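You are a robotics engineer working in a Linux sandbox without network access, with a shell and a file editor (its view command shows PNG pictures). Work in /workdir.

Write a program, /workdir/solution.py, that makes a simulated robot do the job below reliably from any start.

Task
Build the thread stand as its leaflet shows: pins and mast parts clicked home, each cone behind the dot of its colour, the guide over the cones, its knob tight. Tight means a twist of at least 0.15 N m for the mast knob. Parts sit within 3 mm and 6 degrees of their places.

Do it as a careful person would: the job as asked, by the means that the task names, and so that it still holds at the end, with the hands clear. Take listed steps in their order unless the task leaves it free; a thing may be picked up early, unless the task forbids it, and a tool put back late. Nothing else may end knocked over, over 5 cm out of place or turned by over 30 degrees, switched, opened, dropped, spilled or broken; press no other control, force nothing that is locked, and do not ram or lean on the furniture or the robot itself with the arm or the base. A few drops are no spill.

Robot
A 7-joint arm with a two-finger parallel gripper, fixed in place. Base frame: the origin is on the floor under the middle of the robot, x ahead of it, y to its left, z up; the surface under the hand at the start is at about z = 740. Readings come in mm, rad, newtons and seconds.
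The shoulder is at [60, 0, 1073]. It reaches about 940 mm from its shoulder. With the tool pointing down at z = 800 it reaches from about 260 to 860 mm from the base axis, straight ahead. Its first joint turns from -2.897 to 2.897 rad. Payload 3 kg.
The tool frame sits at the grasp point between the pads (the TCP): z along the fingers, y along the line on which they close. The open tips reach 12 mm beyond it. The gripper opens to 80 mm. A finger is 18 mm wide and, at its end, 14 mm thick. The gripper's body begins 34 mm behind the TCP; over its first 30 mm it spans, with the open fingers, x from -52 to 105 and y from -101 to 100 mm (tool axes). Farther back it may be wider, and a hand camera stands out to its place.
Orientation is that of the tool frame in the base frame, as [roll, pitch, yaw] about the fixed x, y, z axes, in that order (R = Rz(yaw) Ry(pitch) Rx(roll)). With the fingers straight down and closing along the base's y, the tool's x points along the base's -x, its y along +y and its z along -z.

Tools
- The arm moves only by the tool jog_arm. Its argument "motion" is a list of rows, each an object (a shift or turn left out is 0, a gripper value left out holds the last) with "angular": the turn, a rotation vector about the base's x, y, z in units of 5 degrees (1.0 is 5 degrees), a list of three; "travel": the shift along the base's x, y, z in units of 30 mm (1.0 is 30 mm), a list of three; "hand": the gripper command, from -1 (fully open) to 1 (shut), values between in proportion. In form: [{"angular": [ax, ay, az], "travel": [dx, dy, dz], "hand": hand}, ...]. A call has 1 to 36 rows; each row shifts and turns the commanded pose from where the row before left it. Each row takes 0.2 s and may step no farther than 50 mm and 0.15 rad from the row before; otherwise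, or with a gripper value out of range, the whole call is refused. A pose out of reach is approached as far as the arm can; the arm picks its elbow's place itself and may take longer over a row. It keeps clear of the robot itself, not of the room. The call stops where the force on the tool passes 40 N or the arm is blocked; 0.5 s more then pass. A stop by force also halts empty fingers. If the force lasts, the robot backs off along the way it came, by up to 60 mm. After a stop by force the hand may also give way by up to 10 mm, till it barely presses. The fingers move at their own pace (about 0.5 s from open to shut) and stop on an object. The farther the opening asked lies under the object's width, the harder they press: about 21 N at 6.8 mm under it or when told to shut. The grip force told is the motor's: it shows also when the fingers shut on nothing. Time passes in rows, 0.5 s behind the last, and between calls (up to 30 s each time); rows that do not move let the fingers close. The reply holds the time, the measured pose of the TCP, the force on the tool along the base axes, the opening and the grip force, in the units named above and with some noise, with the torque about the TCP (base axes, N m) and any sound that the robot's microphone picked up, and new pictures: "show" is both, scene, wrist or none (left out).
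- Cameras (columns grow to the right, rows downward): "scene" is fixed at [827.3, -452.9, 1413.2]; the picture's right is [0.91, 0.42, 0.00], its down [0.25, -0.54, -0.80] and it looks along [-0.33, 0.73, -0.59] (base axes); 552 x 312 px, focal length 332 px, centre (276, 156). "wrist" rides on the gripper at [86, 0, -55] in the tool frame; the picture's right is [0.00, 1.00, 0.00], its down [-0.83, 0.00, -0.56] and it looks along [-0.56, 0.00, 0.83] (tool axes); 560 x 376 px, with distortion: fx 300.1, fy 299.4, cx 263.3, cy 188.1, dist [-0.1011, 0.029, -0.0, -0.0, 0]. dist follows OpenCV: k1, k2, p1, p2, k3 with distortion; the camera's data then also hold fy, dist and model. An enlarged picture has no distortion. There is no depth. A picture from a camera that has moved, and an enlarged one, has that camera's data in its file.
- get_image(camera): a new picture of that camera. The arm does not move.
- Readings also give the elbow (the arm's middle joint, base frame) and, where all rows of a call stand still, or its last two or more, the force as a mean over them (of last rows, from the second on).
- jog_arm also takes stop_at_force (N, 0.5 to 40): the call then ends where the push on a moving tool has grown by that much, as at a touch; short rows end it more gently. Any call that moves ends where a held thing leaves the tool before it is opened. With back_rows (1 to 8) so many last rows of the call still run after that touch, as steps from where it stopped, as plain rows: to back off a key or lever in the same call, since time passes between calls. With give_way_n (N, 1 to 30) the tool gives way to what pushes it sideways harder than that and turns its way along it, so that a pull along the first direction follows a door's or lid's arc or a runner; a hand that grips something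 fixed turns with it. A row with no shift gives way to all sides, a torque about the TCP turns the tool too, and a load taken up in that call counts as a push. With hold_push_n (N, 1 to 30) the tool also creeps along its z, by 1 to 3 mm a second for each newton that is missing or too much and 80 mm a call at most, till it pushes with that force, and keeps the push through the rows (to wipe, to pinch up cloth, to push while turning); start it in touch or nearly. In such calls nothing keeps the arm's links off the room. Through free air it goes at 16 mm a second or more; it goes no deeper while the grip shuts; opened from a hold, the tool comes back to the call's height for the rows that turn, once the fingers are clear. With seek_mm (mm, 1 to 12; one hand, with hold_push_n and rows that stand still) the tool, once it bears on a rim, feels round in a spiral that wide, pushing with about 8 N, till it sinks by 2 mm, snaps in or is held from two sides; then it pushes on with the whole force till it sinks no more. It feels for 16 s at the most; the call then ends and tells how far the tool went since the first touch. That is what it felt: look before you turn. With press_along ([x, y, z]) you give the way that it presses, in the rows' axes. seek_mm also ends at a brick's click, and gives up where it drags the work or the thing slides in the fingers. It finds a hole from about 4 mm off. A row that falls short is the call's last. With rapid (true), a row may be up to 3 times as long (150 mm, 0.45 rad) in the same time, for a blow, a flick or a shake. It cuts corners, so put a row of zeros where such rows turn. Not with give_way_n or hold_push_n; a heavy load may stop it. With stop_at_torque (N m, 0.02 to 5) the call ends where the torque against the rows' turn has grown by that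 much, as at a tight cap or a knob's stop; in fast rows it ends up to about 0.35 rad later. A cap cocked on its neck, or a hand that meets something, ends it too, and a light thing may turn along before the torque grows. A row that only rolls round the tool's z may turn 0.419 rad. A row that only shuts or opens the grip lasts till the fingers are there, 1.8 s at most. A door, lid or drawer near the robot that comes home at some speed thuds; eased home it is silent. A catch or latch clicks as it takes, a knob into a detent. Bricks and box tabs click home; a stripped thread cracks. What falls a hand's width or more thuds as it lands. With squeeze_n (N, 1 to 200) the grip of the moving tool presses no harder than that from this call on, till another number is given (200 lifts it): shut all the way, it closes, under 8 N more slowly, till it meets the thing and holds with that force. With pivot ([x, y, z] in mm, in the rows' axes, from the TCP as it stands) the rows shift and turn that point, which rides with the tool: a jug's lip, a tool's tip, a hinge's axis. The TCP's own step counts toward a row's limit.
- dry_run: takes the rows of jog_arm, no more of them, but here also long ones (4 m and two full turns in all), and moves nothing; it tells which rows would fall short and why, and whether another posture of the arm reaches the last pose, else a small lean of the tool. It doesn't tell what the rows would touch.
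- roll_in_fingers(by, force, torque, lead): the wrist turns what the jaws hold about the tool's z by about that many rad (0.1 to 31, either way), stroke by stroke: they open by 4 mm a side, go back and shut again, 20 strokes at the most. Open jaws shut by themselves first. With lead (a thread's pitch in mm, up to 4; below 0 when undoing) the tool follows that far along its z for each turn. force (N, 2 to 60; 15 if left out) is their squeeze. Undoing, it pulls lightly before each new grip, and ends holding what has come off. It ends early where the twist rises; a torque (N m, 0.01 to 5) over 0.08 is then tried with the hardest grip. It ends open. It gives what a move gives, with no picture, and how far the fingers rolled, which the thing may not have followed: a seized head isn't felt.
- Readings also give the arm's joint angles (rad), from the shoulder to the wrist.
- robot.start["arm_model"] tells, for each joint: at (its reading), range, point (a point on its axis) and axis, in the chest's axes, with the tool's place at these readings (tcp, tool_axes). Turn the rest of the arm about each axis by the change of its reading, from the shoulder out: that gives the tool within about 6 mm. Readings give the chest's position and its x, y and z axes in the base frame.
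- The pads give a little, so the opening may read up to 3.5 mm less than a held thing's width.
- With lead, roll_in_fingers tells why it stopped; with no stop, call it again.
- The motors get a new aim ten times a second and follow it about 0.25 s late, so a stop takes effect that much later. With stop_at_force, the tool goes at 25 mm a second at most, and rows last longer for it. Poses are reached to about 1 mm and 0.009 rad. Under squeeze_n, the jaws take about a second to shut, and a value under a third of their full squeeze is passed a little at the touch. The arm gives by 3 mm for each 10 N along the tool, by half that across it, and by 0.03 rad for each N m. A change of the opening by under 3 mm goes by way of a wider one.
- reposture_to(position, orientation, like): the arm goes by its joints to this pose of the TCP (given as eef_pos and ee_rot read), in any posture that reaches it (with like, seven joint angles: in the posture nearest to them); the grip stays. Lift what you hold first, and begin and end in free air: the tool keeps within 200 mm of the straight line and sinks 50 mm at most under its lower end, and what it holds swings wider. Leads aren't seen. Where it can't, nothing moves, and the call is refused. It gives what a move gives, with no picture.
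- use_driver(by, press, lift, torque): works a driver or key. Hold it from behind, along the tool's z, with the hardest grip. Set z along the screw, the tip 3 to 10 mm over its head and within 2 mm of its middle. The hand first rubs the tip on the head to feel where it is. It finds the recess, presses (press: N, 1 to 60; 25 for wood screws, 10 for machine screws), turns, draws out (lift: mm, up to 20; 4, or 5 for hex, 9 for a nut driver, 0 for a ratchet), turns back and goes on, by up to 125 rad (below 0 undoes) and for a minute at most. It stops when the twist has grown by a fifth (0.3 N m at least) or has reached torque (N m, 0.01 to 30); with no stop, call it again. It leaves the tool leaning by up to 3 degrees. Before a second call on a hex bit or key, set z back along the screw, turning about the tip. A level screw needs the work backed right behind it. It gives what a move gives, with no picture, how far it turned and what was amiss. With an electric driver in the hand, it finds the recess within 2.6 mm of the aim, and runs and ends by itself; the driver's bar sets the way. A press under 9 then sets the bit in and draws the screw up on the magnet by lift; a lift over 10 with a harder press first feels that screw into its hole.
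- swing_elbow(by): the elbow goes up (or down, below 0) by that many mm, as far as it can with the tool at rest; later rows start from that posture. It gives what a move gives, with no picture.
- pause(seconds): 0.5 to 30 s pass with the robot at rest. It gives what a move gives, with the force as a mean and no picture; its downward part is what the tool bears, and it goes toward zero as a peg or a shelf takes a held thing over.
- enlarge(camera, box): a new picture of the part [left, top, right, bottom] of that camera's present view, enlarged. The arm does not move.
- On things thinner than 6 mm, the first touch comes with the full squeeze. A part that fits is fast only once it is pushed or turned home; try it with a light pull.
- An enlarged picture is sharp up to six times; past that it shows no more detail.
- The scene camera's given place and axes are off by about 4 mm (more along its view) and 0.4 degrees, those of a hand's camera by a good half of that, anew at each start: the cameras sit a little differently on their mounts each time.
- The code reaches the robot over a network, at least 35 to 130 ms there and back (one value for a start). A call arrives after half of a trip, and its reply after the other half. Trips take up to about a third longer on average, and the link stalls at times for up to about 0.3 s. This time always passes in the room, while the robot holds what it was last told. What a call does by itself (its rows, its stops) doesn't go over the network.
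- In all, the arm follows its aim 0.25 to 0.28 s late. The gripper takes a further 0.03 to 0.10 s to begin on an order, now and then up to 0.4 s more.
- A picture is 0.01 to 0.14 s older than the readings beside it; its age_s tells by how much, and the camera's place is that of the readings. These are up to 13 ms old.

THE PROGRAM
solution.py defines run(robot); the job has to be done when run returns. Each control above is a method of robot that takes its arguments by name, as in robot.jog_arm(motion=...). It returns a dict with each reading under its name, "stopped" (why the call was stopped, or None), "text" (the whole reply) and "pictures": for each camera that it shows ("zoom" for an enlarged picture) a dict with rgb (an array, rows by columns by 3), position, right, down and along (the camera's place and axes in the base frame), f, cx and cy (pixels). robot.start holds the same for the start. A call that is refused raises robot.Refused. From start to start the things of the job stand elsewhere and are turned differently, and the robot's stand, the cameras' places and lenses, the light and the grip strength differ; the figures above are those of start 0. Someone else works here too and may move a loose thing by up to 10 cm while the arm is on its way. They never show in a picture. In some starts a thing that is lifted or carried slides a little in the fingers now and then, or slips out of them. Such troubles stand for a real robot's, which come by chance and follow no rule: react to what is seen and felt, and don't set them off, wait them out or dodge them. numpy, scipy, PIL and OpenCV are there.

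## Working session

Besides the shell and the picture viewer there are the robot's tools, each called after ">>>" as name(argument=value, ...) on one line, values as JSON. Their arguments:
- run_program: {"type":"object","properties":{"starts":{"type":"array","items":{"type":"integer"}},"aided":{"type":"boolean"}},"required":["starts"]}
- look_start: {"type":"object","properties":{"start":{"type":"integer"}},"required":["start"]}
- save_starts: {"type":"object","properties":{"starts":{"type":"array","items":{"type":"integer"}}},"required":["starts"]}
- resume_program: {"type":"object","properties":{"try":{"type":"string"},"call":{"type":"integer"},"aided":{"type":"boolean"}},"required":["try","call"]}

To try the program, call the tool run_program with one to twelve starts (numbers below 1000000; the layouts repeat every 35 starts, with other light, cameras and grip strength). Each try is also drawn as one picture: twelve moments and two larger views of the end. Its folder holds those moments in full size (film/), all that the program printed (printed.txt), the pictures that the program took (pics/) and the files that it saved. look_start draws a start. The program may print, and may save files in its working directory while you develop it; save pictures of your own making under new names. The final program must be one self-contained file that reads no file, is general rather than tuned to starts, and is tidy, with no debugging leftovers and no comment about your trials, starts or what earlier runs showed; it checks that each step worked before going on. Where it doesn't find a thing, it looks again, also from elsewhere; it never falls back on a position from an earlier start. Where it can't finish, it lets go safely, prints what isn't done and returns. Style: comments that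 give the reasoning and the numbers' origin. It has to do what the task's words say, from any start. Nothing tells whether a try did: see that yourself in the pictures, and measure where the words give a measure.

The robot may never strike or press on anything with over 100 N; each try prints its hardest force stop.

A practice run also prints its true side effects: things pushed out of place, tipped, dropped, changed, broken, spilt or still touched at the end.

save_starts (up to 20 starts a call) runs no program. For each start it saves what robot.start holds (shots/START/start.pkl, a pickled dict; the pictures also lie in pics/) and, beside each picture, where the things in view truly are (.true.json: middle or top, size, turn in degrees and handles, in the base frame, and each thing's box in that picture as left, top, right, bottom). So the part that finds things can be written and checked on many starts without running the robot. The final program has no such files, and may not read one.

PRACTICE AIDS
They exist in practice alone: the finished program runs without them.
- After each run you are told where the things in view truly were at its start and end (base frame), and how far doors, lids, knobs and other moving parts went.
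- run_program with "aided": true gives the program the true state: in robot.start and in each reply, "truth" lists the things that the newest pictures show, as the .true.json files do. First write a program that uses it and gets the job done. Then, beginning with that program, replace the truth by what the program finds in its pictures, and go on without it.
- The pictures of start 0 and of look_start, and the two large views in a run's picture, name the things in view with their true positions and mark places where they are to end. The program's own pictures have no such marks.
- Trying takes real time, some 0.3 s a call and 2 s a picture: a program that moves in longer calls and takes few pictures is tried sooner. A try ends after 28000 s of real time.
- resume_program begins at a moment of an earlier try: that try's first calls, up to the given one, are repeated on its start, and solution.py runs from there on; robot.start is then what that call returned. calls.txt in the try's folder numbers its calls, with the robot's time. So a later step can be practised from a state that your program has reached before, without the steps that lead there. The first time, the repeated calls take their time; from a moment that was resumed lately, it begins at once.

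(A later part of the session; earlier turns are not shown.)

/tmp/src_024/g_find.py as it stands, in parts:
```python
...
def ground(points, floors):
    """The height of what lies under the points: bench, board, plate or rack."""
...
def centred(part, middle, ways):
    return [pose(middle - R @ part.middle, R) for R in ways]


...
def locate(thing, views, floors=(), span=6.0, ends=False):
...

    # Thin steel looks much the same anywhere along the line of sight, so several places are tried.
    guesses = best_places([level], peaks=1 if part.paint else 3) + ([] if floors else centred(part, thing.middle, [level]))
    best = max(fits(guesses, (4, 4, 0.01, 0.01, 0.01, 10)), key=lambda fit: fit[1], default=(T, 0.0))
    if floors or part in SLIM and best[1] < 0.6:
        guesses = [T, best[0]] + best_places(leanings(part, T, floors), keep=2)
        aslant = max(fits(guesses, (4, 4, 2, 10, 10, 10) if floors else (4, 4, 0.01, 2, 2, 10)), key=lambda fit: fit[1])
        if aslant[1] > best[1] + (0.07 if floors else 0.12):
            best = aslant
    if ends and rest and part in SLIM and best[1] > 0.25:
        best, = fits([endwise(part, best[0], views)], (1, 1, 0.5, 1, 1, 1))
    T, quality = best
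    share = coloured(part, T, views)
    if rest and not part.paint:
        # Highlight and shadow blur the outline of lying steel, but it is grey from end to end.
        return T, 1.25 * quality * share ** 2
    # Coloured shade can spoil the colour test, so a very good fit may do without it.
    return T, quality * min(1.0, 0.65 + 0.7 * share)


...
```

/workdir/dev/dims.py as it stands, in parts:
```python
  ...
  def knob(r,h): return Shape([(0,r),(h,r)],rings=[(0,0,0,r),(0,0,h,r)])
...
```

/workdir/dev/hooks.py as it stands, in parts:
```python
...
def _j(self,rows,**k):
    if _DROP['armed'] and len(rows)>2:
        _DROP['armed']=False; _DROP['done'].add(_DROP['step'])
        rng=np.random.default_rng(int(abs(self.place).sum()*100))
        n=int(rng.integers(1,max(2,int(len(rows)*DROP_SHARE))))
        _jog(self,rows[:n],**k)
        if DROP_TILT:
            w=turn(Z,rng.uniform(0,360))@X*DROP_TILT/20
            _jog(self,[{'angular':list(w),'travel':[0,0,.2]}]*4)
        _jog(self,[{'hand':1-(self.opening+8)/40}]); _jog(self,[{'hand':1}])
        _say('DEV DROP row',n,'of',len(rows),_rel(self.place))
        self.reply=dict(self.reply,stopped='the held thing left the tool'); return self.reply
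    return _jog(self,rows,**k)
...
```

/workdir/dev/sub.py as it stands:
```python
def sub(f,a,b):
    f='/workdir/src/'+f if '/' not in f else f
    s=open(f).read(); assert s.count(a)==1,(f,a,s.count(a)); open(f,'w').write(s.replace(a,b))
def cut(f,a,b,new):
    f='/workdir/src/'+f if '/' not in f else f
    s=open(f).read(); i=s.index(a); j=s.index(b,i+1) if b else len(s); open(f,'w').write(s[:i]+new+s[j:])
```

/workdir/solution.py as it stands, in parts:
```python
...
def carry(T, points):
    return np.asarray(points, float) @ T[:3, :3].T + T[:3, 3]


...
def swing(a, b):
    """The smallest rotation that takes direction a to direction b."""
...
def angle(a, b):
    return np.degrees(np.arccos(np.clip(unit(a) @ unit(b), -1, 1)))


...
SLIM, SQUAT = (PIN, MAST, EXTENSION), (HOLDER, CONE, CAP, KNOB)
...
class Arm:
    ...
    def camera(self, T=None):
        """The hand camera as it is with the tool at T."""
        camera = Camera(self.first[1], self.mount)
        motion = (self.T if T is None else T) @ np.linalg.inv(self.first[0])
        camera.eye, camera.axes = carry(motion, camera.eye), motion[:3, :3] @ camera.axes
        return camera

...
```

>>> run_program(starts=[1,2,3,5,6,7], aided=true)

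```text
start 1: the program ran to its end; ended at 565 s after 313 calls; force stops 0; side effects: none; picture: runs/025_start1/film.png
truly, at the start (base frame, mm): cone holder middle [633.0, 60.0, 766.0], turned -55.0 degrees; yellow thread cone middle [342.0, 424.0, 786.0], turned -45.0 degrees; spool cap middle [493.0, 466.0, 752.0], turned 96.0 degrees; cone holder middle [767.0, -60.0, 764.0], turned -65.0 degrees; green thread cone middle [339.0, 548.0, 786.0], turned -45.0 degrees; spool cap middle [245.0, 405.0, 755.0], turned 10.0 degrees; cone holder middle [546.0, 24.0, 766.0], turned -160.0 degrees; red thread cone middle [402.0, 484.0, 786.0], turned -45.0 degrees; spool cap middle [448.0, 683.0, 746.0], turned -115.0 degrees; cone holder middle [625.0, -89.0, 766.0], turned -81.0 degrees; blue thread cone middle [254.0, 487.0, 786.0], turned -54.0 degrees; spool cap middle [152.0, 474.0, 753.0], turned 70.0 degrees; thread guide middle [423.0, 151.0, 756.0], turned 169.0 degrees; spool pin middle [719.0, 186.0, 810.0], turned -45.0 degrees; spool pin middle [754.0, 151.0, 810.0], turned -45.0 degrees; spool pin middle [790.0, 115.0, 810.0], turned -45.0 degrees
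truly, at the end (base frame, mm): cone holder middle [633.0, 60.0, 766.0], turned -55.0 degrees; yellow thread cone middle [454.0, 346.0, 814.0], turned -52.0 degrees; spool cap middle [494.0, 467.0, 752.0], turned 96.0 degrees; cone holder middle [768.0, -60.0, 764.0], turned -64.0 degrees; green thread cone middle [339.0, 548.0, 786.0], turned -45.0 degrees; spool cap middle [245.0, 405.0, 755.0], turned 10.0 degrees; cone holder middle [455.0, 345.0, 790.0], turned -162.0 degrees; red thread cone middle [402.0, 485.0, 786.0], turned -45.0 degrees; spool cap middle [448.0, 683.0, 746.0], turned -115.0 degrees; cone holder middle [625.0, -89.0, 766.0], turned -81.0 degrees; blue thread cone middle [254.0, 487.0, 786.0], turned -54.0 degrees; spool cap middle [151.0, 474.0, 753.0], turned 71.0 degrees; thread guide middle [545.0, 295.0, 970.0], turned -45.0 degrees; spool pin middle [755.0, 151.0, 810.0], turned -45.0 degrees; spool pin middle [790.0, 115.0, 810.0], turned -45.0 degrees; spool pin middle [825.0, 80.0, 810.0], turned -45.0 degrees
pin: row 1 steps farther than a row can; nothing moved
cone holder: row 1 steps farther than a row can; nothing moved
cone: row 1 steps farther than a row can; nothing moved
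knob: row 1 steps farther than a row can; nothing moved
The thread stand is built.

start 2: the program ran to its end; ended at 597 s after 349 calls; force stops 0; side effects: none; picture: runs/025_start2/film.png
truly, at the start (base frame, mm): cone holder middle [586.0, 91.0, 766.0], turned -70.0 degrees; yellow thread cone middle [307.0, 601.0, 786.0], turned -45.0 degrees; spool cap middle [247.0, 765.0, 755.0], turned 22.0 degrees; cone holder middle [571.0, 257.0, 766.0], turned -71.0 degrees; green thread cone middle [303.0, 725.0, 786.0], turned -45.0 degrees; cone holder middle [726.0, 103.0, 763.0], turned 136.0 degrees; red thread cone middle [377.0, 670.0, 786.0], turned -66.0 degrees; spool cap middle [313.0, 334.0, 750.0], turned -78.0 degrees; cone holder middle [825.0, 189.0, 762.0], turned -19.0 degrees; blue thread cone middle [243.0, 665.0, 786.0], turned -45.0 degrees; spool cap middle [366.0, 768.0, 746.0], turned -158.0 degrees; thread guide middle [397.0, 359.0, 756.0], turned -45.0 degrees; spool pin middle [684.0, 363.0, 810.0], turned -45.0 degrees; spool pin middle [719.0, 328.0, 810.0], turned -45.0 degrees; spool pin middle [754.0, 292.0, 810.0], turned -45.0 degrees; spool pin middle [790.0, 257.0, 810.0], turned -45.0 degrees
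truly, at the end (base frame, mm): cone holder middle [422.0, 522.0, 790.0], turned -24.0 degrees; yellow thread cone middle [422.0, 522.0, 814.0], turned -58.0 degrees; spool cap middle [247.0, 765.0, 755.0], turned 22.0 degrees; cone holder middle [571.0, 257.0, 766.0], turned -71.0 degrees; green thread cone middle [303.0, 725.0, 786.0], turned -45.0 degrees; cone holder middle [726.0, 103.0, 763.0], turned 136.0 degrees; red thread cone middle [378.0, 670.0, 786.0], turned -66.0 degrees; spool cap middle [313.0, 334.0, 750.0], turned -79.0 degrees; cone holder middle [826.0, 189.0, 762.0], turned -19.0 degrees; blue thread cone middle [243.0, 665.0, 786.0], turned -45.0 degrees; spool cap middle [366.0, 768.0, 746.0], turned -158.0 degrees; thread guide middle [511.0, 471.0, 970.0], turned -48.0 degrees; spool pin middle [422.0, 522.0, 817.0], turned -15.0 degrees; spool pin middle [719.0, 328.0, 810.0], turned -45.0 degrees; spool pin middle [755.0, 292.0, 810.0], turned -45.0 degrees; spool pin middle [790.0, 257.0, 810.0], turned -45.0 degrees
pin: row 1 steps farther than a row can; nothing moved
cone holder: row 1 steps farther than a row can; nothing moved
cone: row 1 steps farther than a row can; nothing moved
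knob: row 1 steps farther than a row can; nothing moved
The thread stand is built.

start 3: the program ran to its end; ended at 568 s after 331 calls; force stops 0; side effects: none; picture: runs/025_start3/film.png
truly, at the start (base frame, mm): cone holder middle [822.0, 304.0, 757.0], turned -58.0 degrees; yellow thread cone middle [307.0, 530.0, 786.0], turned -45.0 degrees; cone holder middle [708.0, 56.0, 766.0], turned 71.0 degrees; green thread cone middle [289.0, 667.0, 786.0], turned 38.0 degrees; cone holder middle [507.0, 162.0, 766.0], turned -21.0 degrees; red thread cone middle [367.0, 591.0, 786.0], turned -45.0 degrees; spool cap middle [245.0, 376.0, 755.0], turned -125.0 degrees; cone holder middle [838.0, 91.0, 757.0], turned -13.0 degrees; blue thread cone middle [243.0, 594.0, 786.0], turned -45.0 degrees; spool cap middle [225.0, 467.0, 755.0], turned 76.0 degrees; thread guide middle [397.0, 288.0, 756.0], turned -45.0 degrees; spool pin middle [684.0, 292.0, 810.0], turned -45.0 degrees; spool pin middle [719.0, 257.0, 810.0], turned -45.0 degrees; spool pin middle [754.0, 221.0, 810.0], turned -45.0 degrees; spool pin middle [790.0, 186.0, 810.0], turned -45.0 degrees; black mast middle [666.0, 218.0, 819.0], turned -45.0 degrees
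truly, at the end (base frame, mm): cone holder middle [822.0, 304.0, 757.0], turned -58.0 degrees; yellow thread cone middle [420.0, 450.0, 814.0], turned -61.0 degrees; spool cap middle [443.0, 722.0, 746.0], turned 42.0 degrees; cone holder middle [708.0, 56.0, 766.0], turned 71.0 degrees; green thread cone middle [289.0, 667.0, 786.0], turned 38.0 degrees; spool cap middle [129.0, 649.0, 746.0], turned -80.0 degrees; cone holder middle [420.0, 451.0, 790.0], turned 11.0 degrees; red thread cone middle [367.0, 591.0, 786.0], turned -45.0 degrees; spool cap middle [245.0, 376.0, 755.0], turned -125.0 degrees; cone holder middle [838.0, 91.0, 757.0], turned -13.0 degrees; blue thread cone middle [243.0, 594.0, 786.0], turned -45.0 degrees; spool cap middle [226.0, 468.0, 755.0], turned 76.0 degrees; thread guide middle [509.0, 401.0, 970.0], turned -47.0 degrees; spool pin middle [419.0, 451.0, 816.0], turned -17.0 degrees; spool pin middle [719.0, 257.0, 810.0], turned -45.0 degrees; spool pin middle [755.0, 222.0, 810.0], turned -45.0 degrees
pin: row 1 steps farther than a row can; nothing moved
cone holder: row 1 steps farther than a row can; nothing moved
cone: row 1 steps farther than a row can; nothing moved
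knob: row 1 steps farther than a row can; nothing moved
The thread stand is built.

start 5: the program ran to its end; ended at 609 s after 350 calls; force stops 0; side effects: none; picture: runs/025_start5/film.png
truly, at the start (base frame, mm): cone holder middle [803.0, -130.0, 757.0], turned 110.0 degrees; yellow thread cone middle [307.0, 389.0, 786.0], turned -45.0 degrees; cone holder middle [628.0, 27.0, 766.0], turned -157.0 degrees; green thread cone middle [317.0, 499.0, 786.0], turned 16.0 degrees; spool cap middle [477.0, 448.0, 746.0], turned -42.0 degrees; cone holder middle [697.0, -60.0, 766.0], turned 22.0 degrees; red thread cone middle [367.0, 449.0, 786.0], turned -45.0 degrees; spool cap middle [166.0, 435.0, 755.0], turned -70.0 degrees; cone holder middle [496.0, 21.0, 766.0], turned -7.0 degrees; blue thread cone middle [243.0, 453.0, 786.0], turned -45.0 degrees; spool cap middle [358.0, 71.0, 746.0], turned -77.0 degrees; thread guide middle [397.0, 147.0, 756.0], turned -45.0 degrees; spool pin middle [684.0, 151.0, 810.0], turned -45.0 degrees; spool pin middle [719.0, 115.0, 810.0], turned -45.0 degrees; spool pin middle [754.0, 80.0, 810.0], turned -45.0 degrees; spool pin middle [790.0, 45.0, 810.0], turned -45.0 degrees
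truly, at the end (base frame, mm): cone holder middle [803.0, -130.0, 757.0], turned 110.0 degrees; yellow thread cone middle [420.0, 309.0, 814.0], turned -57.0 degrees; spool cap middle [227.0, 533.0, 755.0], turned -109.0 degrees; cone holder middle [628.0, 27.0, 766.0], turned -157.0 degrees; green thread cone middle [317.0, 499.0, 786.0], turned 16.0 degrees; spool cap middle [477.0, 448.0, 746.0], turned -42.0 degrees; cone holder middle [697.0, -60.0, 766.0], turned 22.0 degrees; red thread cone middle [367.0, 449.0, 786.0], turned -45.0 degrees; spool cap middle [166.0, 435.0, 755.0], turned -70.0 degrees; blue thread cone middle [243.0, 453.0, 786.0], turned -45.0 degrees; spool cap middle [358.0, 71.0, 746.0], turned -77.0 degrees; thread guide middle [509.0, 260.0, 970.0], turned -47.0 degrees; spool pin middle [420.0, 309.0, 817.0], turned -15.0 degrees; spool pin middle [719.0, 115.0, 810.0], turned -45.0 degrees; spool pin middle [755.0, 80.0, 810.0], turned -45.0 degrees; spool pin middle [790.0, 45.0, 810.0], turned -45.0 degrees
pin: row 1 steps farther than a row can; nothing moved
cone holder: row 1 steps farther than a row can; nothing moved
cone: row 1 steps farther than a row can; nothing moved
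knob: it can't be taken where it is
knob: no free way
knob: row 1 steps farther than a row can; nothing moved
The thread stand is built.

start 6: the program ran to its end; ended at 546 s after 284 calls; force stops 0; side effects: none; picture: runs/025_start6/film.png
truly, at the start (base frame, mm): cone holder middle [465.0, 101.0, 766.0], turned 179.0 degrees; yellow thread cone middle [255.0, 499.0, 786.0], turned 50.0 degrees; spool cap middle [123.0, 532.0, 755.0], turned -164.0 degrees; cone holder middle [850.0, 187.0, 757.0], turned 178.0 degrees; green thread cone middle [252.0, 608.0, 786.0], turned -177.0 degrees; spool cap middle [176.0, 460.0, 755.0], turned -45.0 degrees; cone holder middle [794.0, 31.0, 757.0], turned -129.0 degrees; red thread cone middle [332.0, 555.0, 786.0], turned -45.0 degrees; spool cap middle [146.0, 597.0, 755.0], turned 167.0 degrees; cone holder middle [611.0, -78.0, 764.0], turned 167.0 degrees; blue thread cone middle [199.0, 550.0, 786.0], turned 150.0 degrees; spool cap middle [335.0, 479.0, 755.0], turned -37.0 degrees; thread guide middle [340.0, 248.0, 756.0], turned -48.0 degrees; spool pin middle [648.0, 257.0, 810.0], turned -45.0 degrees; spool pin middle [684.0, 221.0, 810.0], turned -45.0 degrees; spool pin middle [719.0, 186.0, 810.0], turned -45.0 degrees
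truly, at the end (base frame, mm): cone holder middle [384.0, 415.0, 790.0], turned 179.0 degrees; yellow thread cone middle [384.0, 414.0, 814.0], turned 40.0 degrees; spool cap middle [123.0, 532.0, 755.0], turned -164.0 degrees; cone holder middle [850.0, 187.0, 757.0], turned 178.0 degrees; green thread cone middle [252.0, 608.0, 786.0], turned -177.0 degrees; spool cap middle [176.0, 460.0, 755.0], turned -45.0 degrees; cone holder middle [794.0, 31.0, 757.0], turned -129.0 degrees; red thread cone middle [332.0, 555.0, 786.0], turned -45.0 degrees; spool cap middle [146.0, 597.0, 755.0], turned 167.0 degrees; cone holder middle [611.0, -78.0, 764.0], turned 167.0 degrees; blue thread cone middle [199.0, 550.0, 786.0], turned 150.0 degrees; spool cap middle [335.0, 479.0, 755.0], turned -37.0 degrees; thread guide middle [474.0, 366.0, 970.0], turned -47.0 degrees; spool pin middle [684.0, 221.0, 810.0], turned -45.0 degrees; spool pin middle [719.0, 186.0, 810.0], turned -45.0 degrees; spool pin middle [755.0, 151.0, 810.0], turned -45.0 degrees
pin: row 1 steps farther than a row can; nothing moved
cone holder: row 1 steps farther than a row can; nothing moved
cone: row 1 steps farther than a row can; nothing moved
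knob: row 1 steps farther than a row can; nothing moved
The thread stand is built.

start 7: the program ran to its end; ended at 546 s after 328 calls; force stops 0; side effects: none; picture: runs/025_start7/film.png
truly, at the start (base frame, mm): cone holder middle [728.0, 89.0, 766.0], turned -165.0 degrees; yellow thread cone middle [307.0, 530.0, 786.0], turned -45.0 degrees; spool cap middle [38.0, 546.0, 746.0], turned 175.0 degrees; cone holder middle [592.0, -5.0, 765.0], turned -173.0 degrees; green thread cone middle [303.0, 654.0, 786.0], turned -45.0 degrees; spool cap middle [489.0, 541.0, 752.0], turned 102.0 degrees; cone holder middle [530.0, 77.0, 766.0], turned -91.0 degrees; red thread cone middle [367.0, 591.0, 786.0], turned -45.0 degrees; spool cap middle [141.0, 540.0, 755.0], turned -116.0 degrees; cone holder middle [695.0, 350.0, 762.0], turned -47.0 degrees; blue thread cone middle [230.0, 582.0, 786.0], turned -85.0 degrees; spool cap middle [218.0, 749.0, 746.0], turned -118.0 degrees; thread guide middle [397.0, 288.0, 756.0], turned -45.0 degrees; spool pin middle [684.0, 292.0, 810.0], turned -45.0 degrees; spool pin middle [719.0, 257.0, 810.0], turned -45.0 degrees; spool pin middle [754.0, 221.0, 810.0], turned -45.0 degrees
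truly, at the end (base frame, mm): cone holder middle [728.0, 89.0, 766.0], turned -165.0 degrees; yellow thread cone middle [421.0, 451.0, 814.0], turned -66.0 degrees; spool cap middle [38.0, 546.0, 746.0], turned 175.0 degrees; cone holder middle [592.0, -5.0, 764.0], turned -173.0 degrees; green thread cone middle [303.0, 654.0, 786.0], turned -45.0 degrees; spool cap middle [489.0, 541.0, 752.0], turned 102.0 degrees; cone holder middle [422.0, 451.0, 790.0], turned -45.0 degrees; red thread cone middle [367.0, 591.0, 786.0], turned -45.0 degrees; spool cap middle [141.0, 540.0, 755.0], turned -116.0 degrees; cone holder middle [695.0, 350.0, 762.0], turned -47.0 degrees; blue thread cone middle [230.0, 582.0, 786.0], turned -85.0 degrees; spool cap middle [218.0, 749.0, 746.0], turned -118.0 degrees; thread guide middle [512.0, 400.0, 970.0], turned -45.0 degrees; spool pin middle [719.0, 257.0, 810.0], turned -45.0 degrees; spool pin middle [755.0, 222.0, 810.0], turned -45.0 degrees; spool pin middle [790.0, 186.0, 810.0], turned -45.0 degrees
pin: row 1 steps farther than a row can; nothing moved
cone holder: row 1 steps farther than a row can; nothing moved
cone: row 1 steps farther than a row can; nothing moved
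knob: row 1 steps farther than a row can; nothing moved
The thread stand is built.
```

```bash
cd /workdir; export OMP_NUM_THREADS=1; sed -i "s|@X\*DROP_TILT/20|@X*DROP_TILT/40|; s|'travel':\[0,0,.2\]}\]\*4|'travel':[0,0,.1]}]*8|" dev/hooks.py; grep -n "DROP_TILT/40" -A1 dev/hooks.py; grep -vE "target|discover [0-4] " runs/025_start5/trace.txt | awk '/== 19/{p=1} p' | cut -c1-150 | awk '!/NONE/ || n++<6' | head -40
```

```text
119:            w=turn(Z,rng.uniform(0,360))@X*DROP_TILT/40
120-            _jog(self,[{'angular':list(w),'travel':[0,0,.1]}]*8)
== 19 knob None cpu 54
  [268 350s] plan 71 knob 0  EXTENSION roll -12 tilt 5 side -0 pitch -5 open 37 0.2s
  [271 356s] locate 72 KNOB 1 q0.69 [-157.4 -112.8  -25.4] d [-0.5  0.5  0.2] tilt 8.3
  [271 356s] plan 73 knob 0.0  EXTENSION NONE 0.6s
  [271 356s] plan 74 knob -3  EXTENSION NONE 0.8s
knob: it can't be taken where it is
  [274 360s] plan 75 knob 0  EXTENSION NONE 0.6s
  [274 360s] plan 76 knob 0  None roll -105 tilt 27 side 0 pitch 35 open 37 0.2s
  [274 360s] plan 77 knob 0.0  EXTENSION roll 81 tilt 0 side 0 pitch 0 open 37 0.2s
  [274 360s] plan 78 knob 0  BOARD roll -105 tilt 27 side 0 pitch 35 open 37 0.3s
  [277 365s] locate 79 KNOB 1 q0.70 [-157.4 -112.7  -24.6] d [0.  0.1 0.8] tilt 9.9
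  [277 365s] plan 80 knob 0.0  BOARD roll -105 tilt 25 side 1 pitch 35 open 37 0.3s
knob: no free way
  [280 368s] plan 81 knob 0  EXTENSION NONE 0.6s
  [280 368s] plan 82 knob 0  None roll 75 tilt 20 side -1 pitch -30 open 37 0.3s
  [280 368s] plan 83 knob 0.0  EXTENSION roll 81 tilt 0 side 0 pitch 0 open 37 0.2s
  [280 368s] plan 84 knob 0  BOARD roll 75 tilt 20 side -1 pitch -30 open 37 0.5s
  [282 374s] SHORT row 1 [0.31, -0.43, 0.64, 2.82, 0.55, 0.82, 0.76]
  [284 376s] locate 85 KNOB 1 q0.68 [-156.3 -112.4  -25.8] d [ 1.  -0.6 -1.2] tilt 3.5
  [284 376s] plan 86 knob 0.0  BOARD roll -32 tilt 7 side -1 pitch -10 open 37 0.2s
  [288 382s] locate 87 KNOB 1 q0.57 [-157.  -113.4  -25.6] d [-1.2 -0.2  0.2] tilt 0.0
  [288 382s] locate 88 KNOB 2 q0.67 [-156.5 -112.4  -25.9] d [ 1.1  0.3 -0.3] tilt 2.8
  [288 382s] plan 89 knob 0.0  BOARD roll 17 tilt 9 side -2 pitch -10 open 37 0.2s
  [292 390s] locate 90 KNOB 1 q0.62 [-157.  -112.1  -26.3] d [-0.2  0.5 -0.4] tilt 5.0
  [292 390s] locate 91 KNOB 2 q0.64 [-156.4 -112.4  -26.2] d [ 0.2 -0.6  0.1] tilt 2.6
  [292 390s] plan 92 knob 0.0  BOARD roll -35 tilt 7 side 0 pitch -10 open 37 0.1s
  [296 399s] locate 93 KNOB 1 q0.65 [-156.1 -112.   -27.4] d [ 0.5  0.  -1.2] tilt 2.7
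  [296 399s] locate 94 KNOB 2 q0.68 [-155.9 -112.1  -27.3] d [ 0.1 -0.1  0.2] tilt 3.0
  [296 399s] plan 95 knob 0.0  BOARD roll -38 tilt 7 side 0 pitch -10 open 37 0.2s
  [304 408s] held 96 q20/64 foot [-1.9 -0.4 15.7] d [ 0.1 -0.4 -1.1] turn 0.2 w23.1
  [306 414s] SHORT row 1 [0.39, 0.45, -0.48, 2.3, 0.56, 0.65, 0.24]
  [308 416s] ! jog_arm stopped in row 5: the force on the tool changed by as much as was asked; the commanded pose now lies on the row's line, as far 
  [310 420s] plan 97 knob 0  EXTENSION roll -39 tilt 0 side 0 pitch 0 open 37 0.2s
  [313 425s] locate 98 KNOB 1 q0.66 [ 239.  -162.9  -26.1] d [-0.9  1.5 -0.2] tilt 3.2
  [313 425s] plan 99 knob 0.0  EXTENSION roll 79 tilt 3 side -1 pitch 0 open 37 0.2s
  [316 428s] locate 100 KNOB 1 q0.69 [ 238.3 -161.7  -28.2] d [ 0.4  1.4 -2.2] tilt 2.1
  [316 428s] locate 101 KNOB 2 q0.66 [ 238.9 -162.8  -26.9] d [-0.3 -1.2  1.3] tilt 2.1
  [316 428s] plan 102 knob 0.0  EXTENSION roll 74 tilt 2 side -1 pitch 0 open 37 0.2s
  [326 438s] held 103 q20/63 foot [-0.   0.1 16.6] d [-0.1 -0.4 -1. ] turn 0.2 w22.6
knob: row 1 steps farther than a row can; nothing moved
```

```bash
cd /workdir; export OMP_NUM_THREADS=1; cat > /tmp/e.py <<'EOF'
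exec(open('/workdir/dev/sub.py').read())
sub('g_find.py','''            best = aslant
''','''            best = aslant
        # On level ground, a slight tilt of a squat part can only be the fit's error.
        T = best[0]
        if part in SQUAT and angle(T[:3, 2], Z) < 12 and not np.ptp(ground(carry(T, part.hull), floors)):
            best = centred(part, carry(T, part.middle), [swing(T[:3, 2], Z) @ T[:3, :3]])[0], best[1]
''')
EOF
python3 /tmp/e.py
cat > src/0_head.txt <<'EOF'
"""Builds the thread stand of the leaflet with one arm and its hand camera.

The leaflet's order: four pins, four cone holders, four cones (each behind the dot of its colour), four caps,
the black mast, its extension, the guide and the knob.

The program finds the base plate, trues the camera on the plate's holes and dots, and takes stock of the kit by
fitting the parts' edges to its pictures. For each step it looks at the part again from two sides, plans a grasp
from which the part can also be seated without the hand touching anything, sees how the part sits in the fingers,
and lines it up with its seat. Pins and mast parts count as home when they click or resist a pull, parts that
slide on when a picture shows them in place, the knob when it bears 0.25 N m. A part that has been moved or has
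slipped is searched for; one that can't be taken as it lies is first righted on a free place of the board.
"""

EOF
cat dev/build.py; python3 dev/build.py; head -20 solution.py; awk 'length>120{print FILENAME":"FNR": "length}' src/*.py
```

```text
import glob,sys
src=''.join(open(f).read() for f in sorted(glob.glob('/workdir/src/[a-y]*.py')))
head=open('/workdir/src/0_head.txt').read() if glob.glob('/workdir/src/0_head.txt') else ''
for extra in sys.argv[1:]: src+='\n\n'+open(extra).read()
open('/workdir/solution.py','w').write(head+src.rstrip()+'\n')
"""Builds the thread stand of the leaflet with one arm and its hand camera.

The leaflet's order: four pins, four cone holders, four cones (each behind the dot of its colour), four caps,
the black mast, its extension, the guide and the knob.

The program finds the base plate, trues the camera on the plate's holes and dots, and takes stock of the kit by
fitting the parts' edges to its pictures. For each step it looks at the part again from two sides, plans a grasp
from which the part can also be seated without the hand touching anything, sees how the part sits in the fingers,
and lines it up with its seat. Pins and mast parts count as home when they click or resist a pull, parts that
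slide on when a picture shows them in place, the knob when it bears 0.25 N m. A part that has been moved or has
slipped is searched for; one that can't be taken as it lies is first righted on a free place of the board.
"""

import copy
import functools
import itertools
import math

import cv2
import numpy as np
src/e_plate.py:83: 121
src/g_find.py:120: 123
src/g_find.py:180: 123
src/g_find.py:230: 123
src/j_bench.py:116: 121
src/k_job.py:44: 129
src/k_job.py:103: 123
src/k_job.py:589: 123
```

```bash
cd /workdir; python3 dev/build.py dev/hooks.py /tmp/h1.py; tail -1 solution.py
```

```text
ONLY=(0,4,8,16,17,18,19); DROPS=(0,4,8,19); DROP_TILT=40; CPU_LIMIT=900
```

>>> run_program(starts=[1,2,3,5,6,7], aided=true)

```text
start 1: the program ran to its end; ended at 1641 s after 941 calls; force stops 0; side effects: none; picture: runs/026_start1/film.png
truly, at the start (base frame, mm): cone holder middle [633.0, 60.0, 766.0], turned -55.0 degrees; yellow thread cone middle [342.0, 424.0, 786.0], turned -45.0 degrees; spool cap middle [493.0, 466.0, 752.0], turned 96.0 degrees; cone holder middle [767.0, -60.0, 764.0], turned -65.0 degrees; green thread cone middle [339.0, 548.0, 786.0], turned -45.0 degrees; spool cap middle [245.0, 405.0, 755.0], turned 10.0 degrees; cone holder middle [546.0, 24.0, 766.0], turned -160.0 degrees; red thread cone middle [402.0, 484.0, 786.0], turned -45.0 degrees; spool cap middle [448.0, 683.0, 746.0], turned -115.0 degrees; cone holder middle [625.0, -89.0, 766.0], turned -81.0 degrees; blue thread cone middle [254.0, 487.0, 786.0], turned -54.0 degrees; spool cap middle [152.0, 474.0, 753.0], turned 70.0 degrees; thread guide middle [423.0, 151.0, 756.0], turned 169.0 degrees; spool pin middle [719.0, 186.0, 810.0], turned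 -45.0 degrees; spool pin middle [754.0, 151.0, 810.0], turned -45.0 degrees; spool pin middle [790.0, 115.0, 810.0], turned -45.0 degrees
truly, at the end (base frame, mm): cone holder middle [633.0, 60.0, 766.0], turned -55.0 degrees; yellow thread cone middle [454.0, 344.0, 814.0], turned -156.0 degrees; spool cap middle [494.0, 467.0, 752.0], turned 96.0 degrees; cone holder middle [768.0, -60.0, 764.0], turned -65.0 degrees; green thread cone middle [339.0, 548.0, 786.0], turned -45.0 degrees; spool cap middle [245.0, 405.0, 755.0], turned 10.0 degrees; cone holder middle [454.0, 344.0, 790.0], turned -126.0 degrees; red thread cone middle [352.0, 412.0, 786.0], turned -24.0 degrees; spool cap middle [448.0, 683.0, 746.0], turned -115.0 degrees; cone holder middle [625.0, -89.0, 766.0], turned -81.0 degrees; blue thread cone middle [254.0, 487.0, 786.0], turned -54.0 degrees; spool cap middle [151.0, 474.0, 753.0], turned 70.0 degrees; thread guide middle [545.0, 294.0, 969.0], turned -43.0 degrees; spool pin middle [754.0, 151.0, 810.0], turned -45.0 degrees; spool pin middle [790.0, 115.0, 810.0], turned -45.0 degrees; spool pin middle [825.0, 80.0, 810.0], turned -45.0 degrees
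pin: the held thing left the tool
cone holder: the held thing left the tool
cone: the held thing left the tool
knob: the held thing left the tool
knob: it can't be taken where it is
knob: it doesn't run down and get tight
knob: it is not where it was
knob: it is not where it was
knob: it is not where it was
knob: none is found that can be taken
knob: none is found that can be taken
knob: none is found that can be taken
knob: none is found that can be taken
knob: it is not where it was
Not done: the knob could not be seated. Still to be fitted: pin, pin,

start 2: the program ran to its end; ended at 1684 s after 816 calls; force stops 0; side effects: cone knob on the floor; picture: runs/026_start2/film.png
truly, at the start (base frame, mm): cone holder middle [586.0, 91.0, 766.0], turned -70.0 degrees; yellow thread cone middle [307.0, 601.0, 786.0], turned -45.0 degrees; spool cap middle [247.0, 765.0, 755.0], turned 22.0 degrees; cone holder middle [571.0, 257.0, 766.0], turned -71.0 degrees; green thread cone middle [303.0, 725.0, 786.0], turned -45.0 degrees; cone holder middle [726.0, 103.0, 763.0], turned 136.0 degrees; red thread cone middle [377.0, 670.0, 786.0], turned -66.0 degrees; spool cap middle [313.0, 334.0, 750.0], turned -78.0 degrees; cone holder middle [825.0, 189.0, 762.0], turned -19.0 degrees; blue thread cone middle [243.0, 665.0, 786.0], turned -45.0 degrees; spool cap middle [366.0, 768.0, 746.0], turned -158.0 degrees; thread guide middle [397.0, 359.0, 756.0], turned -45.0 degrees; spool pin middle [684.0, 363.0, 810.0], turned -45.0 degrees; spool pin middle [719.0, 328.0, 810.0], turned -45.0 degrees; spool pin middle [754.0, 292.0, 810.0], turned -45.0 degrees; spool pin middle [790.0, 257.0, 810.0], turned -45.0 degrees
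truly, at the end (base frame, mm): cone holder middle [406.0, 432.0, 766.0], turned 41.0 degrees; yellow thread cone middle [422.0, 523.0, 814.0], turned -55.0 degrees; spool cap middle [247.0, 765.0, 755.0], turned 22.0 degrees; cone holder middle [421.0, 522.0, 790.0], turned -47.0 degrees; green thread cone middle [303.0, 725.0, 786.0], turned -45.0 degrees; cone holder middle [726.0, 103.0, 763.0], turned 136.0 degrees; red thread cone middle [378.0, 670.0, 786.0], turned -66.0 degrees; spool cap middle [313.0, 334.0, 750.0], turned -78.0 degrees; cone holder middle [826.0, 189.0, 762.0], turned -19.0 degrees; blue thread cone middle [243.0, 665.0, 786.0], turned -45.0 degrees; thread guide middle [511.0, 471.0, 969.0], turned -44.0 degrees; spool pin middle [421.0, 522.0, 817.0], turned 6.0 degrees; spool pin middle [719.0, 328.0, 810.0], turned -45.0 degrees; spool pin middle [754.0, 292.0, 810.0], turned -45.0 degrees; spool pin middle [790.0, 257.0, 810.0], turned -45.0 degrees; black mast middle [529.0, 489.0, 821.0], turned -47.0 degrees
nob: it is not where it was
knob: it is not where it was
CRASH Traceback (most recent call last):
  File "solution.py", line 2365, in run
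    try: _run(_Robot(robot))
         ~~~~^^^^^^^^^^^^^^^
  File "solution.py", line 2221, in run
    job.build()
    ~~~~~~~~~^^
  File "solution.py", line 2359, in _b
    for k in ONLY: self.fit(self.steps[k])
                   ~~~~~~~~^^^^^^^^^^^^^^^
  File "solution.py", line 2325, in _f
    print('==',_DROP['step'],step.part.name,step.dot,'cpu %.0f'%_time.process_time()); r=_fit(self,step)
                                                                                         ~~~~^^^^^^^^^^^
  File "solution.py", line 2056, in fit
    if not self.persist(step.part, attempt, 14):
           ~~~~~~~~~~~~^^^^^^^^^^^^^^^^^^^^^^^^
  File "solution.py", line 2015, in persist
    if attempt():
       ~~~~~~~^^
  File "solution.py", line 2036, in attempt
    thing, seat, grasp = self.choose(step)
                         ~~~~~~~~~~~^^^^^^
  File "solution.py", line 1707, in choose
    bench.hunt(step.part)
    ~~~~~~~~~~^^^^^^^^^^^
  File "solution.py", line 1610, in hunt
    self.take_stock(self.look_around(self.last_seen), self.spots(self.last_seen, 190), [part], fallen=True)
                    ~~~~~~~~~~~~~~~~^^^^^^^^^^^^^^^^
  File "solution.py", line 1602, in look_around
    self.go_see(centre[None], 310, dip, [centre - view.eye for view in views])
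    ~~~~~~~~~~~^^^^^^^^^^^^^^^^^^^^^^^^^^^^^^^^^^^^^^^^^^^^^^^^^^^^^^^^^^^^^^^
  File "solution.py", line 1439, in go_see
    return self.travel(T, opening)
           ~~~~~~~~~~~^^^^^^^^^^^^
  File "solution.py", line 1417, in travel
    self.arm.move(*way, opening=opening, step=step if len(way) == 1 else 45.0)
    ~~~~~~~~~~~~~^^^^^^^^^^^^^^^^^^^^^^^^^^^^^^^^^^^^^^^^^^^^^^^^^^^^^^^^^^^^^
  File "solution.py", line 657, in move
    stopped = self.follow(poses, **options)
  File "solution.py", line 648, in follow
    if self.jog(rows[first:first + 36], **options)["stopped"]:
       ~~~~~~~~^^^^^^^^^^^^^^^^^^^^^^^^^^^^^^^^^^^
  File "solution.py", line 2352, in _j
    return _jog(self,rows,**k)
  File "solution.py", line 629, in jog
    return self.note(self.robot.jog_arm(motion=rows, **options))
                     ~~~~~~~~~~~~~~~~~~^^^^^^^^^^^^^^^^^^^^^^^^
  File "solution.py", line 2314, in g
    if _time.process_time()>CPU_LIMIT: raise RuntimeError('dev cpu limit')
                                       ^^^^^^^^^^^^^^^^^^^^^^^^^^^^^^^^^^^
RuntimeError: dev cpu limit

start 3: the program ran to its end; ended at 1365 s after 713 calls; force stops 0; side effects: none; picture: runs/026_start3/film.png
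truly, at the start (base frame, mm): cone holder middle [822.0, 304.0, 757.0], turned -58.0 degrees; yellow thread cone middle [307.0, 530.0, 786.0], turned -45.0 degrees; cone holder middle [708.0, 56.0, 766.0], turned 71.0 degrees; green thread cone middle [289.0, 667.0, 786.0], turned 38.0 degrees; cone holder middle [507.0, 162.0, 766.0], turned -21.0 degrees; red thread cone middle [367.0, 591.0, 786.0], turned -45.0 degrees; spool cap middle [245.0, 376.0, 755.0], turned -125.0 degrees; cone holder middle [838.0, 91.0, 757.0], turned -13.0 degrees; blue thread cone middle [243.0, 594.0, 786.0], turned -45.0 degrees; spool cap middle [225.0, 467.0, 755.0], turned 76.0 degrees; thread guide middle [397.0, 288.0, 756.0], turned -45.0 degrees; spool pin middle [684.0, 292.0, 810.0], turned -45.0 degrees; spool pin middle [719.0, 257.0, 810.0], turned -45.0 degrees; spool pin middle [754.0, 221.0, 810.0], turned -45.0 degrees; spool pin middle [790.0, 186.0, 810.0], turned -45.0 degrees; black mast middle [666.0, 218.0, 819.0], turned -45.0 degrees
truly, at the end (base frame, mm): cone holder middle [822.0, 304.0, 757.0], turned -58.0 degrees; yellow thread cone middle [419.0, 451.0, 814.0], turned 126.0 degrees; spool cap middle [443.0, 722.0, 746.0], turned 42.0 degrees; cone holder middle [708.0, 56.0, 766.0], turned 71.0 degrees; green thread cone middle [289.0, 667.0, 786.0], turned 38.0 degrees; spool cap middle [129.0, 649.0, 746.0], turned -80.0 degrees; red thread cone middle [367.0, 591.0, 786.0], turned -45.0 degrees; spool cap middle [245.0, 376.0, 755.0], turned -125.0 degrees; cone holder middle [838.0, 91.0, 757.0], turned -13.0 degrees; blue thread cone middle [243.0, 594.0, 786.0], turned -45.0 degrees; spool cap middle [226.0, 467.0, 755.0], turned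 76.0 degrees; thread guide middle [509.0, 401.0, 970.0], turned -47.0 degrees; spool pin middle [719.0, 257.0, 810.0], turned -45.0 degrees; spool pin middle [754.0, 222.0, 810.0], turned -45.0 degrees; spool pin middle [790.0, 186.0, 810.0], turned -45.0 degrees; black mast middle [527.0, 419.0, 821.0], turned -45.0 degrees
pin: the held thing left the tool
cone holder: the held thing left the tool
cone: the held thing left the tool
cone: it is not where it was
guide: it doesn't go over the square
knob: the held thing left the tool
knob: it is not where it was
knob: it is not where it was
The thread stand is built.

start 5: the program ran to its end; ended at 1492 s after 855 calls; force stops 2, the hardest at 40 N; side effects: none; picture: runs/026_start5/film.png
truly, at the start (base frame, mm): cone holder middle [803.0, -130.0, 757.0], turned 110.0 degrees; yellow thread cone middle [307.0, 389.0, 786.0], turned -45.0 degrees; cone holder middle [628.0, 27.0, 766.0], turned -157.0 degrees; green thread cone middle [317.0, 499.0, 786.0], turned 16.0 degrees; spool cap middle [477.0, 448.0, 746.0], turned -42.0 degrees; cone holder middle [697.0, -60.0, 766.0], turned 22.0 degrees; red thread cone middle [367.0, 449.0, 786.0], turned -45.0 degrees; spool cap middle [166.0, 435.0, 755.0], turned -70.0 degrees; cone holder middle [496.0, 21.0, 766.0], turned -7.0 degrees; blue thread cone middle [243.0, 453.0, 786.0], turned -45.0 degrees; spool cap middle [358.0, 71.0, 746.0], turned -77.0 degrees; thread guide middle [397.0, 147.0, 756.0], turned -45.0 degrees; spool pin middle [684.0, 151.0, 810.0], turned -45.0 degrees; spool pin middle [719.0, 115.0, 810.0], turned -45.0 degrees; spool pin middle [754.0, 80.0, 810.0], turned -45.0 degrees; spool pin middle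 [790.0, 45.0, 810.0], turned -45.0 degrees
truly, at the end (base frame, mm): cone holder middle [803.0, -130.0, 757.0], turned 110.0 degrees; yellow thread cone middle [419.0, 310.0, 814.0], turned -93.0 degrees; cone holder middle [628.0, 27.0, 766.0], turned -157.0 degrees; green thread cone middle [317.0, 499.0, 786.0], turned 16.0 degrees; spool cap middle [477.0, 448.0, 746.0], turned -42.0 degrees; cone holder middle [419.0, 309.0, 790.0], turned 70.0 degrees; red thread cone middle [367.0, 449.0, 786.0], turned -45.0 degrees; spool cap middle [166.0, 435.0, 755.0], turned -70.0 degrees; cone holder middle [563.0, -1.0, 766.0], turned 11.0 degrees; blue thread cone middle [243.0, 453.0, 786.0], turned -45.0 degrees; spool cap middle [358.0, 71.0, 746.0], turned -77.0 degrees; thread guide middle [509.0, 259.0, 969.0], turned -45.0 degrees; spool pin middle [719.0, 115.0, 810.0], turned -45.0 degrees; spool pin middle [755.0, 80.0, 810.0], turned -45.0 degrees; spool pin middle [790.0, 45.0, 810.0], turned -45.0 degrees; black mast middle [528.0, 277.0, 821.0], turned -45.0 degrees
pin: the held thing left the tool
pin: it is not where it was
cone holder: the held thing left the tool
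cone: the held thing left the tool
cone: it sits askew in the fingers
cone: it is not where it was
knob: the held thing left the tool
knob: it is not where it was
knob: none is found that can be taken
knob: none is found that can be taken
knob: none is found that can be taken
knob: none is found that can be taken
knob: it is not where it was
knob: none is found that can be taken
knob: none is found that can be taken
knob: none is found that can be taken
knob: none is found that can be taken
knob: it is not where it was
knob: it is not where it was
knob: none is found that can be taken
Not done: the knob could not be seated. Still to be fitted: pin, pin,

start 6: the program ran to its end; ended at 1193 s after 723 calls; force stops 0; side effects: none; picture: runs/026_start6/film.png
truly, at the start (base frame, mm): cone holder middle [465.0, 101.0, 766.0], turned 179.0 degrees; yellow thread cone middle [255.0, 499.0, 786.0], turned 50.0 degrees; spool cap middle [123.0, 532.0, 755.0], turned -164.0 degrees; cone holder middle [850.0, 187.0, 757.0], turned 178.0 degrees; green thread cone middle [252.0, 608.0, 786.0], turned -177.0 degrees; spool cap middle [176.0, 460.0, 755.0], turned -45.0 degrees; cone holder middle [794.0, 31.0, 757.0], turned -129.0 degrees; red thread cone middle [332.0, 555.0, 786.0], turned -45.0 degrees; spool cap middle [146.0, 597.0, 755.0], turned 167.0 degrees; cone holder middle [611.0, -78.0, 764.0], turned 167.0 degrees; blue thread cone middle [199.0, 550.0, 786.0], turned 150.0 degrees; spool cap middle [335.0, 479.0, 755.0], turned -37.0 degrees; thread guide middle [340.0, 248.0, 756.0], turned -48.0 degrees; spool pin middle [648.0, 257.0, 810.0], turned -45.0 degrees; spool pin middle [684.0, 221.0, 810.0], turned -45.0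 degrees; spool pin middle [719.0, 186.0, 810.0], turned -45.0 degrees
truly, at the end (base frame, mm): cone holder middle [384.0, 415.0, 790.0], turned 163.0 degrees; yellow thread cone middle [385.0, 416.0, 814.0], turned -31.0 degrees; spool cap middle [123.0, 532.0, 755.0], turned -164.0 degrees; cone holder middle [850.0, 187.0, 757.0], turned 178.0 degrees; green thread cone middle [252.0, 608.0, 786.0], turned -177.0 degrees; spool cap middle [176.0, 460.0, 755.0], turned -45.0 degrees; cone holder middle [794.0, 31.0, 757.0], turned -129.0 degrees; red thread cone middle [537.0, 61.0, 786.0], turned -105.0 degrees; spool cap middle [146.0, 597.0, 755.0], turned 167.0 degrees; cone holder middle [611.0, -78.0, 764.0], turned 167.0 degrees; blue thread cone middle [199.0, 550.0, 786.0], turned 150.0 degrees; spool cap middle [335.0, 479.0, 755.0], turned -36.0 degrees; thread guide middle [458.0, 375.0, 782.0], turned -28.0 degrees; spool pin middle [591.0, 218.0, 754.0], turned -32.0 degrees; spool pin middle [384.0, 416.0, 817.0], turned -45.0 degrees; spool pin middle [719.0, 186.0, 810.0], turned -45.0 degrees
pin: the held thing left the tool
pin: it is not where it was
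cone holder: the held thing left the tool
cone: the held thing left the tool
mast extension: it didn't click
guide: it is not where it was
guide: it doesn't go over the square
guide: it doesn't go over the square
guide: it doesn't go over the square
guide: it doesn't go over the square
guide: it doesn't go over the square
guide: it doesn't go over the square
guide: it doesn't go over the square
guide: it doesn't go over the square
guide: it doesn't go over the square
guide: it doesn't go over the square
Not done: the guide could not be seated. Still to be fitted: pin, pin,
guide: there is no place to put it down
guide: there is no place to put it down
guide: there is no place to put it down

start 7: the program ran to its end; ended at 1218 s after 703 calls; force stops 0; side effects: none; picture: runs/026_start7/film.png
truly, at the start (base frame, mm): cone holder middle [728.0, 89.0, 766.0], turned -165.0 degrees; yellow thread cone middle [307.0, 530.0, 786.0], turned -45.0 degrees; spool cap middle [38.0, 546.0, 746.0], turned 175.0 degrees; cone holder middle [592.0, -5.0, 765.0], turned -173.0 degrees; green thread cone middle [303.0, 654.0, 786.0], turned -45.0 degrees; spool cap middle [489.0, 541.0, 752.0], turned 102.0 degrees; cone holder middle [530.0, 77.0, 766.0], turned -91.0 degrees; red thread cone middle [367.0, 591.0, 786.0], turned -45.0 degrees; spool cap middle [141.0, 540.0, 755.0], turned -116.0 degrees; cone holder middle [695.0, 350.0, 762.0], turned -47.0 degrees; blue thread cone middle [230.0, 582.0, 786.0], turned -85.0 degrees; spool cap middle [218.0, 749.0, 746.0], turned -118.0 degrees; thread guide middle [397.0, 288.0, 756.0], turned -45.0 degrees; spool pin middle [684.0, 292.0, 810.0], turned -45.0 degrees; spool pin middle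 [719.0, 257.0, 810.0], turned -45.0 degrees; spool pin middle [754.0, 221.0, 810.0], turned -45.0 degrees
truly, at the end (base frame, mm): cone holder middle [728.0, 89.0, 766.0], turned -165.0 degrees; yellow thread cone middle [422.0, 453.0, 814.0], turned -61.0 degrees; spool cap middle [38.0, 546.0, 746.0], turned 175.0 degrees; green thread cone middle [303.0, 654.0, 786.0], turned -45.0 degrees; spool cap middle [489.0, 542.0, 752.0], turned 102.0 degrees; cone holder middle [484.0, 278.0, 766.0], turned 61.0 degrees; red thread cone middle [367.0, 591.0, 786.0], turned -45.0 degrees; spool cap middle [141.0, 540.0, 755.0], turned -116.0 degrees; cone holder middle [719.0, 351.0, 757.0], turned -44.0 degrees; blue thread cone middle [230.0, 582.0, 786.0], turned -85.0 degrees; spool cap middle [218.0, 749.0, 746.0], turned -118.0 degrees; thread guide middle [511.0, 400.0, 970.0], turned -45.0 degrees; spool pin middle [674.0, 404.0, 745.0], turned 13.0 degrees; spool pin middle [421.0, 451.0, 816.0], turned -10.0 degrees; spool pin middle [755.0, 222.0, 810.0], turned -45.0 degrees; spool pin middle [790.0, 186.0, 810.0], turned -45.0 degrees
pin: it has left the fingers
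pin: the held thing left the tool
cone holder: the held thing left the tool
cone holder: no place to look from
cone holder: no place to look from
cone holder: no place to look from
cone: the held thing left the tool
cone: it sits askew in the fingers
cone: it is not where it was
mast extension: it stands on the rim
guide: it is not where it was
knob: the held thing left the tool
knob: it is not where it was
knob: no free way
knob: no free way
knob: no free way
knob: no free way
knob: no free way
knob: no free way
The thread stand is built.
```

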